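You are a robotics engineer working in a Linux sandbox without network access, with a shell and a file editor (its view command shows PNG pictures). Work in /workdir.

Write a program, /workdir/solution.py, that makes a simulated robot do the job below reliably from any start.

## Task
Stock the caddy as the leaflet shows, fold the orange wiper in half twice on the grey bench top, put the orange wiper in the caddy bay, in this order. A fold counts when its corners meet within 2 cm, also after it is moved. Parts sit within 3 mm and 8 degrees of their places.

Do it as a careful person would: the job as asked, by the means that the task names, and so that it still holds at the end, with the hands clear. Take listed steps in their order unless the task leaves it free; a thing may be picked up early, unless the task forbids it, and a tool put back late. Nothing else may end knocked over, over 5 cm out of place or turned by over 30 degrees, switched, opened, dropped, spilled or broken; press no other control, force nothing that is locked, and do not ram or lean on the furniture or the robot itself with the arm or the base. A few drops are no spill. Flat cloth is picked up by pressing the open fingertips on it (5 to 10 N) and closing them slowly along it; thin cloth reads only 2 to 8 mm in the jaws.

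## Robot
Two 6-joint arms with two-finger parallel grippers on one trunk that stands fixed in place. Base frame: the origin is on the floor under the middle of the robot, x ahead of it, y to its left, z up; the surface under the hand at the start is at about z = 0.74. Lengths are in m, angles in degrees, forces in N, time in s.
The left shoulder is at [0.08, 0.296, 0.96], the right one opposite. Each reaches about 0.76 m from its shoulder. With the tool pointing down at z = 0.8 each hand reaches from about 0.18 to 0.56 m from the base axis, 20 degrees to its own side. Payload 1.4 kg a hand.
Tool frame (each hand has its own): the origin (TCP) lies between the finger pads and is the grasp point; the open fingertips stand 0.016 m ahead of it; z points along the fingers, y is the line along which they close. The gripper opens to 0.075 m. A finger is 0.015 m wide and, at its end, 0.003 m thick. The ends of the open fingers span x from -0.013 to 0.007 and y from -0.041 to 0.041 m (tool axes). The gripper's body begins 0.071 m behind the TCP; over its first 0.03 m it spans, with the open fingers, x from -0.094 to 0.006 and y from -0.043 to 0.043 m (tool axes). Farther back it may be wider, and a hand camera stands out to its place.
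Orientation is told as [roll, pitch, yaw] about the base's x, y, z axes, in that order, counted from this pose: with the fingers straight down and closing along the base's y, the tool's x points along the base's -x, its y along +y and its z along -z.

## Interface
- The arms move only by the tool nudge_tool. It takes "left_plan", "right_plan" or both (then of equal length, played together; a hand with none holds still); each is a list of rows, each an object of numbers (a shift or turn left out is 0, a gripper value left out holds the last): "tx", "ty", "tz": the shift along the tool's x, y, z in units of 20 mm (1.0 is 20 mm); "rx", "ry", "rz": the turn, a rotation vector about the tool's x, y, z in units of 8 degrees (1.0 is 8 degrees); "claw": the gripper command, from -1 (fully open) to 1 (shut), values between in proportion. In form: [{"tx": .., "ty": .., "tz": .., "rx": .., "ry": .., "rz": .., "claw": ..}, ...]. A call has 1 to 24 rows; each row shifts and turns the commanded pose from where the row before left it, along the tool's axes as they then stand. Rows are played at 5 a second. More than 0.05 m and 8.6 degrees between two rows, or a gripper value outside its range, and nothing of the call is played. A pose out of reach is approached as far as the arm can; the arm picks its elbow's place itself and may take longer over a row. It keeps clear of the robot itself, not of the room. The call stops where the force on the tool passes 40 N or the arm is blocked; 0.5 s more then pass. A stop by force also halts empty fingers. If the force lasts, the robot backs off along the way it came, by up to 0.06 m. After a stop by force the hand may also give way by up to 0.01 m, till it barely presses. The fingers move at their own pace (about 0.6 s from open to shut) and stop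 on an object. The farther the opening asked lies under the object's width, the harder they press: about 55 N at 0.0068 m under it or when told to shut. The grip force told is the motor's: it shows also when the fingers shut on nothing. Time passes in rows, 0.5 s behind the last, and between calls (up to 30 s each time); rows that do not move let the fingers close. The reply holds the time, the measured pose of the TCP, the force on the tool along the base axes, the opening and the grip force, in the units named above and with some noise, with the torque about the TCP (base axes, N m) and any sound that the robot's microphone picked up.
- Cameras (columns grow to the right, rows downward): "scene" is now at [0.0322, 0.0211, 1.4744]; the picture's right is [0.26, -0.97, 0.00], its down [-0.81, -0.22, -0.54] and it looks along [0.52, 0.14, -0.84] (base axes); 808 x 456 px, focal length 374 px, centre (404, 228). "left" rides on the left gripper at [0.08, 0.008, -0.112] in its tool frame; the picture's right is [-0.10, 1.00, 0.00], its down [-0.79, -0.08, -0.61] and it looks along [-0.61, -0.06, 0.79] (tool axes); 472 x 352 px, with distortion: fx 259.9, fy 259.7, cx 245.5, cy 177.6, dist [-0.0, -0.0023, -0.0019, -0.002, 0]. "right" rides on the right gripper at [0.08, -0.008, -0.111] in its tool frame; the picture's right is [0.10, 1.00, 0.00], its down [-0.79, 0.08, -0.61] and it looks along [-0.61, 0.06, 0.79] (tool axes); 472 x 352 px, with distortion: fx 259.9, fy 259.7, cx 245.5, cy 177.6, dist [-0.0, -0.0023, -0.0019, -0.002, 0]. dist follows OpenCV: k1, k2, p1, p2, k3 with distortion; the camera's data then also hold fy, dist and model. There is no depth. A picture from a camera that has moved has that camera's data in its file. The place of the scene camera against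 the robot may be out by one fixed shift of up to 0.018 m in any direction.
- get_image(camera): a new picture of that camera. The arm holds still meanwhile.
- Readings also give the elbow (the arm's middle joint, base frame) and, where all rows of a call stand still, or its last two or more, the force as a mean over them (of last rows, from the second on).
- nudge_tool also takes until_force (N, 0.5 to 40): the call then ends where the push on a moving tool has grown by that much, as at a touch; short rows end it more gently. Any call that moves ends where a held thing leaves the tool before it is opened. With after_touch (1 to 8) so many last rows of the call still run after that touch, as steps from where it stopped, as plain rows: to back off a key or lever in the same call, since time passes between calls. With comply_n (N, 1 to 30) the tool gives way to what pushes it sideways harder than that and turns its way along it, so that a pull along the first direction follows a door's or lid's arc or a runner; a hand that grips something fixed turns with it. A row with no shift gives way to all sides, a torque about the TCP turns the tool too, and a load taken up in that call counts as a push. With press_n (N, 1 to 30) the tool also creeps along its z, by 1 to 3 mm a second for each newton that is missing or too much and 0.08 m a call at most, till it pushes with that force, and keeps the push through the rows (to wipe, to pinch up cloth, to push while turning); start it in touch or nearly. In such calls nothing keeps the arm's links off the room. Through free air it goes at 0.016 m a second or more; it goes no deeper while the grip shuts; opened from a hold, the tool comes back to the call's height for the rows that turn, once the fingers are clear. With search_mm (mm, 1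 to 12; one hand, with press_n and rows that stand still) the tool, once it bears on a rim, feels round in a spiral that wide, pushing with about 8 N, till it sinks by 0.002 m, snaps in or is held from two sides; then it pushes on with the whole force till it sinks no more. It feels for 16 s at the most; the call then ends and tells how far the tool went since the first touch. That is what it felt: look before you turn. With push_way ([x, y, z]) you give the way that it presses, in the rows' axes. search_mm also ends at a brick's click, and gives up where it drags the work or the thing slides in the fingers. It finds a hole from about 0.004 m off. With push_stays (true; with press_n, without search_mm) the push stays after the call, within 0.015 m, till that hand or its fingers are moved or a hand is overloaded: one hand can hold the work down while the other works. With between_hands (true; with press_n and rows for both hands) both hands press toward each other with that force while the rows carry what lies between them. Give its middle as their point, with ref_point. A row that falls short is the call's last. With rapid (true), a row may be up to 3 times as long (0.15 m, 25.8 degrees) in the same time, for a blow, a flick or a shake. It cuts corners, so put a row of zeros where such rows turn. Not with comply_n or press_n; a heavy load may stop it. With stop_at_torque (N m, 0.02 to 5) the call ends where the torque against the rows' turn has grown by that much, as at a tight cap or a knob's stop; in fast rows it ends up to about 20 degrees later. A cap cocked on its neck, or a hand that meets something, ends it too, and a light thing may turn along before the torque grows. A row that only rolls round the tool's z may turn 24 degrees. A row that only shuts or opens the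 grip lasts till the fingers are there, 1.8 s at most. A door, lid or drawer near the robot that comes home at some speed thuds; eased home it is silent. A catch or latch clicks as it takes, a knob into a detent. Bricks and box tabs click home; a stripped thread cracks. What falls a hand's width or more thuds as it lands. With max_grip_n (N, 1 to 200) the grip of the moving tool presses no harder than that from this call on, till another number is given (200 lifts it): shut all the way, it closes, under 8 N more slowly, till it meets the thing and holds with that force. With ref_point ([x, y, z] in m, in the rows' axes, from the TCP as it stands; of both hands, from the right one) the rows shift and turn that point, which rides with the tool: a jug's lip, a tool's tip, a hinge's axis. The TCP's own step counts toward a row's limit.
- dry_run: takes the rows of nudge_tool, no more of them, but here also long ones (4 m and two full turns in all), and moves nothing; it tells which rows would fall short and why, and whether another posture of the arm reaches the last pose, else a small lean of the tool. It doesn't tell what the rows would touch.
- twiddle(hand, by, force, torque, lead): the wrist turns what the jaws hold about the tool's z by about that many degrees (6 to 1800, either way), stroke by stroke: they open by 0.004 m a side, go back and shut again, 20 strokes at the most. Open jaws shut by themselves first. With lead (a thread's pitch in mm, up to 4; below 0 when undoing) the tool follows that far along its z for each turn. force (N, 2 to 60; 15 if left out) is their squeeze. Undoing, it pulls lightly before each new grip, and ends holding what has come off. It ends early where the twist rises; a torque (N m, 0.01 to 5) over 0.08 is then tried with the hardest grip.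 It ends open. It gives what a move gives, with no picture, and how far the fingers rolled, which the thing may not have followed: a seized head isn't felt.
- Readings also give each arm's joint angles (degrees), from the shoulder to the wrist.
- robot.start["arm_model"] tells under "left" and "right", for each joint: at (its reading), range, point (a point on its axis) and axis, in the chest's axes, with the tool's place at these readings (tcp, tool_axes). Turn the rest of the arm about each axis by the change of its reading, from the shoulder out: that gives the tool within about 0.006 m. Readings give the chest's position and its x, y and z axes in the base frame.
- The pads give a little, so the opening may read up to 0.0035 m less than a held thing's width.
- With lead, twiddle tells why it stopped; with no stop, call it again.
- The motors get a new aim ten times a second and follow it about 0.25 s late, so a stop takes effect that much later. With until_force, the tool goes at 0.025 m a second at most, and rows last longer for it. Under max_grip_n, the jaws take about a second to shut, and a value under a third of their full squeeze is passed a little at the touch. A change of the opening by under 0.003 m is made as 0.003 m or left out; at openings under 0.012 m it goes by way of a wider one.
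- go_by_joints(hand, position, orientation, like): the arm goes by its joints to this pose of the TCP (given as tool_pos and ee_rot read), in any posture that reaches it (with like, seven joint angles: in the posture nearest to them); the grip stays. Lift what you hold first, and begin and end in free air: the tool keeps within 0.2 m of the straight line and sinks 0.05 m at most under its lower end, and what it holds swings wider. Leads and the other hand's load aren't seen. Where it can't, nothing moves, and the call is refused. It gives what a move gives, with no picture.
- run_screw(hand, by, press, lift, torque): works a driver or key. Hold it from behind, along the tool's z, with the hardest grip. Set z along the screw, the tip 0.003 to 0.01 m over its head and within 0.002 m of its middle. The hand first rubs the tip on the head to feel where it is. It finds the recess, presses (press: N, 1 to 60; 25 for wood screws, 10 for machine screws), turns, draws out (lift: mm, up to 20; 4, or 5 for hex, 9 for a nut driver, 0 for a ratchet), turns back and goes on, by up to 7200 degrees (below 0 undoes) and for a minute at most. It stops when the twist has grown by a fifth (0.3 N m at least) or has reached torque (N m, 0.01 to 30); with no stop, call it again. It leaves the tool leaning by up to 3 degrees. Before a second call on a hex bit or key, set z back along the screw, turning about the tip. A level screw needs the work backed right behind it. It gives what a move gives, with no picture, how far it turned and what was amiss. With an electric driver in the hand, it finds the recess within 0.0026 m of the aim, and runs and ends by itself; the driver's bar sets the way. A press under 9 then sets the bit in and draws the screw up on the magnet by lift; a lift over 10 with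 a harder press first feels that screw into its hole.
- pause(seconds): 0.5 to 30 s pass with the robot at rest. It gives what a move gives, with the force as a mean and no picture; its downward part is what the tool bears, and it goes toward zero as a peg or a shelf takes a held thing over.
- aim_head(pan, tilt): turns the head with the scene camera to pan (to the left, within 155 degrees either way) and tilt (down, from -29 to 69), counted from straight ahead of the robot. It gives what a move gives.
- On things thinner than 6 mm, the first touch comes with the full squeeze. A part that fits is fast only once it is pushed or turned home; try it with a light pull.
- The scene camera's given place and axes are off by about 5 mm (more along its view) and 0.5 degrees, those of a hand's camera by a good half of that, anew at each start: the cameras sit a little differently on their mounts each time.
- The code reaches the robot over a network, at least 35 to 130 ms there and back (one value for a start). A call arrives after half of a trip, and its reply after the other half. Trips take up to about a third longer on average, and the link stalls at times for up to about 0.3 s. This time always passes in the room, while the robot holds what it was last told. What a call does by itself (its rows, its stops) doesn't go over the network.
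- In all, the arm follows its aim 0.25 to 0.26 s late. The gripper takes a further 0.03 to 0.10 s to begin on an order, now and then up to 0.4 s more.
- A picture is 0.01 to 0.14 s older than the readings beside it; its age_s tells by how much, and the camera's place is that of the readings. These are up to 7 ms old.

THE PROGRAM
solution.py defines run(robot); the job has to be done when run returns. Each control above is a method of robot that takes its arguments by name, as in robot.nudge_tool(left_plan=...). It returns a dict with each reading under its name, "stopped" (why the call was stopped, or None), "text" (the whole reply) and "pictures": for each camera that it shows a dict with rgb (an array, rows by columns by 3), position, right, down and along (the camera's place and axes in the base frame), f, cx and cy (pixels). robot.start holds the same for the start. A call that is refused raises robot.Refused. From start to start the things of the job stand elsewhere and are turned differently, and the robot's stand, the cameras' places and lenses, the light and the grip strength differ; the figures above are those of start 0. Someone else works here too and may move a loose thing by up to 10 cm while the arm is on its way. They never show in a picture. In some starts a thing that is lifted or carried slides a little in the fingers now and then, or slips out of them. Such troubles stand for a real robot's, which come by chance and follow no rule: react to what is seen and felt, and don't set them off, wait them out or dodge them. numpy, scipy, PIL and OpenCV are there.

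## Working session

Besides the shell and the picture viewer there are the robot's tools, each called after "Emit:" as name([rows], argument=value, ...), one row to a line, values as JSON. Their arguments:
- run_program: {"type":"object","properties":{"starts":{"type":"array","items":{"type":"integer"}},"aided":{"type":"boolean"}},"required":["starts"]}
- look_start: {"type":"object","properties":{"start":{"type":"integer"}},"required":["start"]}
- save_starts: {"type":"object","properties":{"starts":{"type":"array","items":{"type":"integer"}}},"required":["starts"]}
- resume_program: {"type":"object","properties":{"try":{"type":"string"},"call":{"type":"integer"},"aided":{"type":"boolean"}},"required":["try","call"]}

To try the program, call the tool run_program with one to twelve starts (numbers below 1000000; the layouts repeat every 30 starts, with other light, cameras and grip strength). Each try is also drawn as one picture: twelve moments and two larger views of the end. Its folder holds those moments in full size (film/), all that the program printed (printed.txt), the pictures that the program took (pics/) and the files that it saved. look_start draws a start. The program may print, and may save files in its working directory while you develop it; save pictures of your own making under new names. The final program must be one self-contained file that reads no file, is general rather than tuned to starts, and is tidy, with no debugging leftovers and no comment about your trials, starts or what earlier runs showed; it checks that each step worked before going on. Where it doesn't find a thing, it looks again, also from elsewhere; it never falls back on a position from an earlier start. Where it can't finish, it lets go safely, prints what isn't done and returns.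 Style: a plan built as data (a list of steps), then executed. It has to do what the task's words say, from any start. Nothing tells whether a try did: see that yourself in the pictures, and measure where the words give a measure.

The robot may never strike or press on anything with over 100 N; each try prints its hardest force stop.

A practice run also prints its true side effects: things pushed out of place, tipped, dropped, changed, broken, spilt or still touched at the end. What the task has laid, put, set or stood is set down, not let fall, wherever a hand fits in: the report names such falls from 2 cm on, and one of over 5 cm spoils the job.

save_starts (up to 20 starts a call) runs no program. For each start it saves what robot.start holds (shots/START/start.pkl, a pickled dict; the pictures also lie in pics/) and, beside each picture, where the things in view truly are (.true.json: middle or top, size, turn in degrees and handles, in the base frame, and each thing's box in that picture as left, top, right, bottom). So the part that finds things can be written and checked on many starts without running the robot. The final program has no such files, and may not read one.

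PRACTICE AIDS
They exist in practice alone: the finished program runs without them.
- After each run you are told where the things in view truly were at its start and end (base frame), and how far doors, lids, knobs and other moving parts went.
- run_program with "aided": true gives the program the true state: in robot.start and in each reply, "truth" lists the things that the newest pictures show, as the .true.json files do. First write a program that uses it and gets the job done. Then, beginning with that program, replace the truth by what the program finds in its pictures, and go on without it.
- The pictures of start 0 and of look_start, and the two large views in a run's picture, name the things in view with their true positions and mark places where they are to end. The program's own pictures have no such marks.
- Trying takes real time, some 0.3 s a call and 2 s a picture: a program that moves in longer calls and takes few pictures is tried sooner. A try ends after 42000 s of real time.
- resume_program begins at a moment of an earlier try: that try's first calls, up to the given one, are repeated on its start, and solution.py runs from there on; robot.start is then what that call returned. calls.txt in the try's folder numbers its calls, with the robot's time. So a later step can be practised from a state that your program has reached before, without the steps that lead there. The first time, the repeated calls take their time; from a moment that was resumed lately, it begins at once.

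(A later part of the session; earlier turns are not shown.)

```bash
cd /workdir/runs; for R in 147_start{0,1,10,15,2,25,4,6,7}; do echo "== $R"; awk '/RESULT fold2/{f=1} /RESULT tidy/{print; f=0} f{print}' $R/log.txt | grep -E "PLIES|ST |\] closed|RESULT" | sed -E 's/^\[[0-9]+s (c[0-9]+) t[0-9.]+\] //; s/shift /s/g; s/toperr /t/g; s/lowerr /l/g; s/PLIES //; s/worst /w/; s/ST look/=>/' | tr '\n' ' ' | sed 's/RESULT fold2/\n/g' | cut -c1-520; echo; done
```

```text
== 147_start0

 True 97 w14 l: s(-3,13) t(-11,26) l(-1,0) => (5,-13,-1) (-2,-54,23) (16,-38,5) all 59 closed [0.0037] 99 w14 l: s(-3,7) t(-10,10) l(-1,-11) => (6,-14,-1) (-7,-34,16) (15,-22,10) all 38 closed [0.004] 101 w25 l: s(9,14) t(-23,3) l(0,-20) => (5,-15,6) (-9,-29,17) (16,-27,7) all 35 closed [0.0037] 103 w19 l: s(-10,-5) t(-1,2) l(0,-21) => (9,9,3) (-8,-47,4) (13,-8,6) all 59 ST tidy (9,9,3) (-8,-47,4) (13,-8,6) all 59 RESULT tidy False 

== 147_start1

 True 54 w22 l: s(14,16) t(-5,20) l(0,-4) => (-4,-3,3) (-12,-20,4) (-6,-37,11) all 39 closed [0.0038] 56 w3 l: s(3,-3) t(-16,24) l(0,-4) => (-4,-3,2) (1,-4,3) (17,-25,16) all 34 ST tidy (-4,-3,2) (1,-4,3) (17,-25,16) all 34 RESULT tidy True 

== 147_start10

 True 82 w14 l: s(8,13) t(4,18) l(-2,-2) => (-6,-5,5) (-10,-17,14) (-11,-33,14) all 37 closed [0.0045] 84 w30 l: s(3,29) t(-2,-9) l(-1,-2) => (-2,-32,12) (9,-1,17) (0,-23,36) all 43 closed [0.0] 86 w25 l: s(6,25) t(-4,-0) l(-1,-3) => (-8,-27,1) (10,5,13) (-2,-27,26) all 39 closed [0.002] 88 w33 l: s(-4,20) t(23,3) l(-2,-27) => (-9,-14,2) (8,8,15) (-19,-38,4) all 54 ST tidy (-9,-14,2) (8,8,15) (-19,-38,4) all 54 RESULT tidy False 

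== 147_start15

 True 43 w12 l: s(1,-5) t(2,27) l(2,-6) => (0,-5,1) (-7,-11,0) (-2,-32,6) all 33 closed [0.0026] 45 w6 l: s(6,5) t(6,37) l(2,-5) => (-2,-9,-1) (-8,-38,-3) (-7,-45,13) all 47 ST tidy (-2,-9,-1) (-8,-38,-3) (-7,-45,13) all 47 RESULT tidy True 

== 147_start2

 True 54 w39 l: s(11,36) t(2,-1) l(4,-1) => (-6,3,3) (-6,-22,2) (-10,-34,4) all 37 ST tidy (-6,3,3) (-6,-22,2) (-10,-34,4) all 37 RESULT tidy False 

== 147_start25

 True 64 w17 l: s(9,8) t(-5,13) l(-2,-2) => (6,5,11) (-4,-11,12) (3,-21,21) all 30 closed [0.0032] 66 w18 l: s(-0,16) t(-10,-1) l(-2,-3) => (4,0,7) (1,-19,11) (12,-18,12) all 25 closed [0.003] 68 w16 l: s(4,9) t(0,-1) l(-2,-2) => (8,10,8) (-2,-8,8) (3,-5,7) all 21 closed [0.0027] 70 w28 l: s(4,4) t(-6,1) l(-5,-12) => (10,10,7) (0,-7,8) (9,-7,13) all 20 ST tidy (10,10,7) (0,-7,8) (9,-7,13) all 20 RESULT tidy False 

== 147_start4

 True 81 w20 l: s(12,17) t(-10,8) l(-1,-3) => (0,0,4) (-10,-18,4) (1,-27,25) all 37 closed [0.0024] 83 w22 l: s(11,19) t(-20,24) l(-1,-3) => (0,0,4) (-9,-20,4) (11,-45,5) all 47 closed [0.0037] 85 w5 l: s(1,-4) t(-22,36) l(0,-2) => (1,2,3) (0,-2,4) (24,-34,7) all 43 ST tidy (1,2,3) (0,-2,4) (24,-34,7) all 43 RESULT tidy True 

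== 147_start6

 True 75 w20 l: s(11,17) t(-8,8) l(4,2) => (0,2,2) (-8,-16,4) (4,-23,18) all 30 closed [0.0022] 77 w22 l: s(-16,8) t(9,2) l(4,1) => (0,2,2) (-8,-15,2) (13,-9,18) all 27 closed [0.0021] 79 w14 l: s(11,11) t(4,0) l(4,1) => (0,3,2) (-11,-12,0) (-8,-9,16) all 20 closed [0.0019] 81 w36 l: s(-26,-0) t(-0,3) l(4,1) => (-1,3,2) (-12,-4,1) (26,-4,31) all 48 ST tidy (-1,3,2) (-12,-4,1) (26,-4,31) all 48 RESULT tidy False 

== 147_start7

 True 77 w44 l: s(31,32) t(-38,45) l(2,9) => (-27,-17,-8) (-26,-22,-6) (11,-68,5) all 69 closed [0.0034] 79 w38 l: s(-14,-18) t(-30,44) l(4,10) => (1,25,-9) (5,20,8) (43,-25,0) all 66 closed [0.0107] 81 w44 l: s(-5,-2) t(-39,30) l(3,8) => (-34,-13,-10) (-13,-3,1) (31,-30,0) all 68 closed [0.0036] 83 w61 l: s(-1,23) t(-27,17) l(4,8) => (-48,-32,-9) (-23,-9,-2) (6,-24,2) all 58 ST tidy (-48,-32,-9) (-23,-9,-2) (6,-24,2) all 58 RESULT tidy False 
```

```bash
cd /workdir/dev; cat > a4.py <<'EOF'
import pickle,glob
from lib import *
it=pickle.load(open('plies.pkl','rb')); by={(i['R'],i['n'],i['h']):i for i in it}
rows=[]
for i in it:
    j=by.get((i['R'],i['n']+4,i['h']))
    if not j or int(i['R'].split('_')[0])<147: continue
    f=glob.glob(f"../runs/{i['R']}/v{i['n']+2:03d}_{i['h']}.pkl")
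    if not f: continue
    v=load_view(f[0]); tip=tip_of(v.tool); c=np.array(v.truth['orange wiper']['own_corners']); Wy=np.r_[i['ways'],[UP]]
    v0=load_view(i['vf']); k=np.linalg.norm(np.array(v0.truth['orange wiper']['own_corners'])-i['top'],axis=1).argmin()
    if np.linalg.norm(i['err'])>0.009 or v.opening>0.003: continue
    want=(i['low']-i['top'])@Wy.T
    if np.linalg.norm(want[:2])>0.07: continue
    rows.append((i['R'].replace('start',''),i['n'],i['h'][0],(c[k]-tip)@Wy.T,want[:2],(j['top']-j['low'])@Wy.T,(j['low']-i['low'])@Wy.T,i['err'],j['err']))
rows.sort(key=lambda r:-np.linalg.norm(r[8]))
print(len(rows))
for r in rows[:14]+rows[-22::2]: print(r[0],r[1],r[2],'held',fmt(r[3]),'want',fmt(r[4]),'after',fmt(r[5]),'lowmoved',fmt(r[6]),'err before',fmt(r[7]),'after',fmt(r[8]))
for h in 'lr':
    a=np.array([r[3] for r in rows if r[2]==h]); b=np.array([r[5] for r in rows if r[2]==h]); print(h,len(a),'held',fmt(np.median(a,0)),fmt(a.std(0)),'after',fmt(np.median(b,0)),fmt(np.percentile(np.abs(b-np.median(b,0)),68,axis=0)))
EOF
python3 a4.py
```

```text
172
170_15 65 l held (-14,-24,-7) want (1,-8) after (-86,125,-28) lowmoved (26,-9,0) err before (6,1) after (99,-120)
170_5 54 r held (-16,-14,-2) want (-24,48) after (6,-7,9) lowmoved (-4,-0,0) err before (0,-1) after (-9,-128)
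147_5 37 l held (-17,-18,-7) want (-9,-1) after (-68,134,-58) lowmoved (3,1,0) err before (2,-2) after (55,-73)
147_5 34 r held (-14,-9,-12) want (-28,-0) after (-4,1,1) lowmoved (4,3,-4) err before (1,-1) after (-3,44)
170_6 70 l held (-16,-21,-8) want (-11,-5) after (-32,75,0) lowmoved (0,-1,0) err before (5,-0) after (31,-28)
170_5 37 r held (-15,-16,-9) want (-48,8) after (-4,9,4) lowmoved (1,-3,0) err before (3,-2) after (-2,42)
170_15 66 r held (-3,-20,-8) want (-7,4) after (16,-116,8) lowmoved (-23,13,-14) err before (-4,-1) after (31,23)
147_2 30 l held (-21,-7,12) want (-26,7) after (-8,42,-8) lowmoved (-0,2,0) err before (6,-1) after (23,-17)
147_10 35 l held (-19,-4,-9) want (-13,44) after (2,-21,0) lowmoved (4,2,0) err before (0,1) after (20,-16)
147_22 35 r held (-10,-17,-23) want (6,-31) after (27,45,1) lowmoved (-0,-2,-1) err before (1,1) after (-16,-18)
170_0 130 r held (-3,-14,-24) want (-41,-8) after (13,17,2) lowmoved (0,-4,0) err before (-3,1) after (-14,-16)
168_15 50 r held (-14,-3,-16) want (2,-14) after (9,19,2) lowmoved (-1,-1,0) err before (-2,-1) after (-9,-19)
170_1 30 l held (5,-38,-15) want (-40,30) after (38,-13,-10) lowmoved (5,-3,-1) err before (-2,-1) after (-13,7)
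168_15 108 r held (-20,-14,-22) want (-15,-18) after (9,14,2) lowmoved (-1,-2,0) err before (-9,3) after (-14,-5)
147_22 31 r held (-19,-39,-29) want (7,-25) after (-6,31,-3) lowmoved (-1,1,-1) err before (1,-0) after (1,1)
147_0 77 l held (-15,-6,1) want (1,-3) after (1,10,1) lowmoved (0,1,0) err before (0,-3) after (1,-1)
147_15 85 r held (-17,-16,-8) want (-28,7) after (-16,16,5) lowmoved (-2,-3,0) err before (3,-1) after (0,-1)
170_6 109 r held (-15,-9,-15) want (16,-6) after (5,-6,-6) lowmoved (-0,-3,-1) err before (1,2) after (1,1)
147_4 65 l held (-17,-10,-18) want (-30,-0) after (-0,3,4) lowmoved (0,-2,0) err before (2,1) after (0,-1)
170_6 55 l held (-16,-17,-13) want (-4,-6) after (-1,-2,2) lowmoved (-1,-1,0) err before (2,-2) after (1,1)
170_1 31 r held (-17,-7,-6) want (7,-19) after (6,14,-7) lowmoved (-3,-1,-9) err before (-2,1) after (-1,-0)
168_6 117 r held (-6,-18,-19) want (-6,-1) after (6,2,1) lowmoved (-1,-2,-3) err before (4,-1) after (1,-1)
168_2 30 l held (-16,-14,-12) want (-10,15) after (-17,25,-11) lowmoved (1,2,0) err before (4,-1) after (-0,1)
170_25 40 l held (3,-20,14) want (-0,-13) after (9,7,10) lowmoved (1,0,2) err before (0,-3) after (1,0)
168_3 48 l held (-3,-19,-24) want (12,-6) after (-3,-3,2) lowmoved (-1,-2,-1) err before (-1,1) after (-0,1)
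l 88 held (-15,-17,-9) (7,9,8) after (-1,6,4) (8,8,6)
r 84 held (-14,-15,-10) (6,8,8) after (1,8,3) (8,10,5)
```

```bash
cd /workdir/dev; cat > e18.py <<'EOF'
def pleats2(hem,corners,a,b):
    ways = {hand: SIDE[hand] * hem.along for hand in corners}
    return {hand: [Pinch(corner + a * hem.inward + (b + CORNER_OPENING / 2) * ways[hand], ways[hand], CORNER_OPENING,
                         ways[hand] * CORNER_OPENING / 2, hem.inward, weight=6.0)] for hand, corner in corners.items()}
def move2(rig, room, holds, shifts, hem, high, over):
    hover_over(rig, room, holds, 0.025)
    holds = {hand: hold.moved(pose_of(shifts[hand])) for hand, hold in pinch_up(rig, holds).items()}
    c=W('_')[_D.ids]; _D.held={h:(c[1 if h=='left' else 2]-tips(rig)[h],rig.arms[h].opening) for h in SIDE}
    if holds:
        tracks = {hand: [hold.pinch.at(0) + high * UP - shifts[hand] / 2, hold.pinch.at(0) + high * UP-over*hem.inward, hold.pinch.at(0) + 0.012 * UP-0.4*over*hem.inward] for hand, hold in holds.items()}
        lead_wiper(rig, room, tracks, axes_of(holds), step=0.012)
        weights, openings = dict.fromkeys(holds, 6.0), line(0.003, CORNER_OPENING + 0.004, 10)
        misses = touch_down(rig, {hand: hold.pose(0) for hand, hold in holds.items()}, weights)
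        rig.press({hand: [shifted(hold.pose(0), misses[hand] - each / 2 * hold.pinch.way) for each in openings] for hand, hold in holds.items()},
                  {hand: [-3 * hold.pinch.way - weights[hand] * UP] * len(openings) for hand, hold in holds.items()},
                  dict.fromkeys(holds, openings))
        lift_off(rig, weights, 0.035)
def run(robot):
    rig,caddy=dev_setup(robot,False); rig.look('scene'); room=dev_room(caddy,rig.arms); _D.ids=IDS; _D.tag='align'
    o=look_over(rig,room); hem=Hem.near(o); rng=np.random.default_rng(1); prev=None; variants=ARGS
    for k in range(len(variants)*2+1):
        found=sight_plies(rig,room,o,SIDE,2); c=W('_')[_D.ids]; T={'left':c[1],'right':c[2]}; L={'left':c[0],'right':c[3]}
        Wy={h:np.array([hem.inward,SIDE[h]*hem.along,UP]) for h in SIDE}
        dbg_save('plies',hem={h:at_height(p,WIPER_Z+0.002) for h,p in hem.corners.items()},lower=L,top=T,all=c,z=WIPER_Z,views={h:_D.n-2+j for j,h in enumerate(found)})
        if prev: dbg('ST',prev[0],*[f"{h[0]} held {fmt(Wy[h]@_D.held[h][0])} {1e3*_D.held[h][1]:.1f} want {fmt((Wy[h]@prev[1][h])[:2])} err {fmt(Wy[h]@(T[h]-at_height(prev[2][h]+prev[1][h],WIPER_Z)))} low {fmt((Wy[h]@(L[h]-prev[3][h]))[:2])}" for h in SIDE])
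        if k==len(variants)*2: break
        tops={h:found[h][0] if np.linalg.norm((found[h][0]-T[h])[:2])<0.008 else at_height(T[h],WIPER_Z+0.002)+0.003*hem.inward for h in SIDE}
        side=rng.normal(0,0.008)
        shifts={h:at_height(L[h]-T[h],0)+([0.025+rng.normal(0,0.006),0.004+SIDE[h]*side,0] if k%2==0 else [0.0,0.002,0])@Wy[h] for h in SIDE}
        a,b,high,over=variants[k//2]; prev=(variants[k//2],shifts,T,L)
        for holds in in_turns(rig,room,pleats2(hem,tops,a,b)): move2(rig,room,holds,shifts,hem,high,over)
EOF
python3 X.py e18.py '[(0.009,0.008,0.03,0.0),(0.009,0.008,0.03,0.0),(0.009,0.008,0.03,0.008),(0.016,0.012,0.02,0),(0.009,0.008,0.03,0.0)]' 145_start0 142; tail -c 1500 ../solution.py | grep IDS; grep -n "_D.ids=\[" ../solution.py | tail -2
```

```text
3045:    near=np.argsort(c[:,0])[:2]; far=np.argsort(c[:,0])[2:]; nl,nr=sorted(near,key=lambda k:-c[k,1]); fl,fr=sorted(far,key=lambda k:-c[k,1]); _D.ids=[fl,nl,nr,fr]
3105:    rig,caddy=dev_setup(robot,False); rig.look('scene'); room=dev_room(caddy,rig.arms); _D.ids=[1, 2, 3, 0]; _D.tag='align'
```

Emit:
resume_program(try="145_start0", call=142, aided=true)

```text
start 0: the program ran to its end; ended at 495 s after 193 calls; force stops 0; side effects: none; picture: runs/190_start0/film.png
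truly, at the start (base frame, m): spirit bottle middle [0.304, 0.44, 0.778], turned 89.0 degrees; grease pot middle [0.709, 0.355, 0.764], turned -65.0 degrees; polish bottle middle [0.298, 0.344, 0.774], turned 88.0 degrees; swab tube middle [0.407, 0.429, 0.78], turned 78.0 degrees; brass brush middle [0.587, 0.288, 0.781], turned -69.0 degrees; go gauge middle [0.465, 0.403, 0.773], turned -94.0 degrees; loupe middle [0.537, 0.34, 0.761], turned -34.0 degrees; no-go gauge middle [0.393, 0.343, 0.773], turned -64.0 degrees; bristle brush middle [0.352, 0.333, 0.781], turned -68.0 degrees; orange wiper middle [0.424, -0.151, 0.764], its own corners [[0.425, -0.152, 0.741], [0.429, -0.251, 0.747], [0.478, -0.137, 0.753], [0.371, -0.069, 0.741]], 18% lying open; grey bench top top [0.598, -0.06, 0.74], turned -90.0 degrees; caddy bay top [0.398, 0.155, 0.744], turned -90.0 degrees; care caddy middle [0.448, 0.155, 0.752], turned -90.0 degrees
truly, at the end (base frame, m): oil bottle middle [0.612, 0.344, 0.784], turned -157.0 degrees; spirit bottle middle [0.304, 0.44, 0.778], turned 89.0 degrees; grease pot middle [0.709, 0.355, 0.764], turned -65.0 degrees; swab tube middle [0.407, 0.429, 0.78], turned 78.0 degrees; orange wiper middle [0.341, -0.15, 0.743], its own corners [[0.258, -0.29, 0.748], [0.288, 0.002, 0.747], [0.285, -0.014, 0.748], [0.258, -0.288, 0.749]], 50% lying open; grey bench top top [0.598, -0.06, 0.74], turned -90.0 degrees; caddy bay top [0.398, 0.155, 0.744], turned -90.0 degrees; care caddy middle [0.448, 0.155, 0.752], turned -90.0 degrees; leaflet middle [0.758, 0.01, 0.873], turned -88.0 degrees
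```

```bash
cd /workdir/dev; cat ../runs/$(ls ../runs | sort -n | tail -1)/log.txt | grep -E "\] ST|Trace|Error" | sed -E 's/^\[[0-9]+s (c[0-9]+) t[0-9.]+\] (ST )?//'
```

```text
align L (3,3,0) R (6,5,0)
(0.009, 0.008, 0.03, 0.0) l held (-7,0,-1) 2.2 want (27,10) err (-3,-2,3) low (0,-0) r held (-5,-16,-8) 2.2 want (22,-4) err (-1,-6,5) low (-1,-1)
(0.009, 0.008, 0.03, 0.0) l held (-9,1,-0) 2.2 want (-27,-2) err (-5,-5,0) low (-2,-2) r held (-6,-11,-11) 2.2 want (-26,5) err (-1,-2,6) low (0,-2)
(0.009, 0.008, 0.03, 0.0) l held (-8,-11,-10) 2.2 want (31,13) err (-2,-5,3) low (2,2) r held (-8,-11,-10) 2.2 want (23,-5) err (3,-4,6) low (-0,3)
(0.009, 0.008, 0.03, 0.0) l held (-4,0,-1) 1.8 want (-24,-3) err (-1,14,7) low (-0,-1) r held (-8,-11,-10) 2.2 want (-25,12) err (-1,-6,7) low (-0,-5)
(0.009, 0.008, 0.03, 0.008) l held (-10,0,-3) 2.2 want (28,-10) err (-7,-6,2) low (-1,3) r held (-6,-9,-10) 2.2 want (25,0) err (-3,-1,5) low (-0,3)
(0.009, 0.008, 0.03, 0.008) l held (-3,0,0) 2.0 want (-21,4) err (-1,8,7) low (-0,-2) r held (-7,-11,-9) 2.2 want (-22,5) err (1,-7,6) low (1,-6)
(0.016, 0.012, 0.02, 0) l held (-13,-7,-13) 2.2 want (25,-14) err (-2,-4,3) low (0,0) r held (-8,-13,-11) 2.0 want (22,9) err (28,27,3) low (-1,6)
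(0.016, 0.012, 0.02, 0) l held (-18,-13,-8) 2.0 want (-22,8) err (-1,-4,2) low (-1,-1) r held (-22,-33,18) 2.2 want (-51,-28) err (-40,9,-10) low (-1,-3)
(0.009, 0.008, 0.03, 0.0) l held (-10,-7,-13) 2.2 want (23,5) err (-2,-11,1) low (3,2) r held (-8,-11,-13) 2.2 want (60,-10) err (-3,0,5) low (0,0)
(0.009, 0.008, 0.03, 0.0) l held (-6,-1,-2) 2.2 want (-18,10) err (-2,14,6) low (-1,0) r held (-6,-10,-10) 2.2 want (-18,-2) err (1,-3,7) low (1,-3)
```

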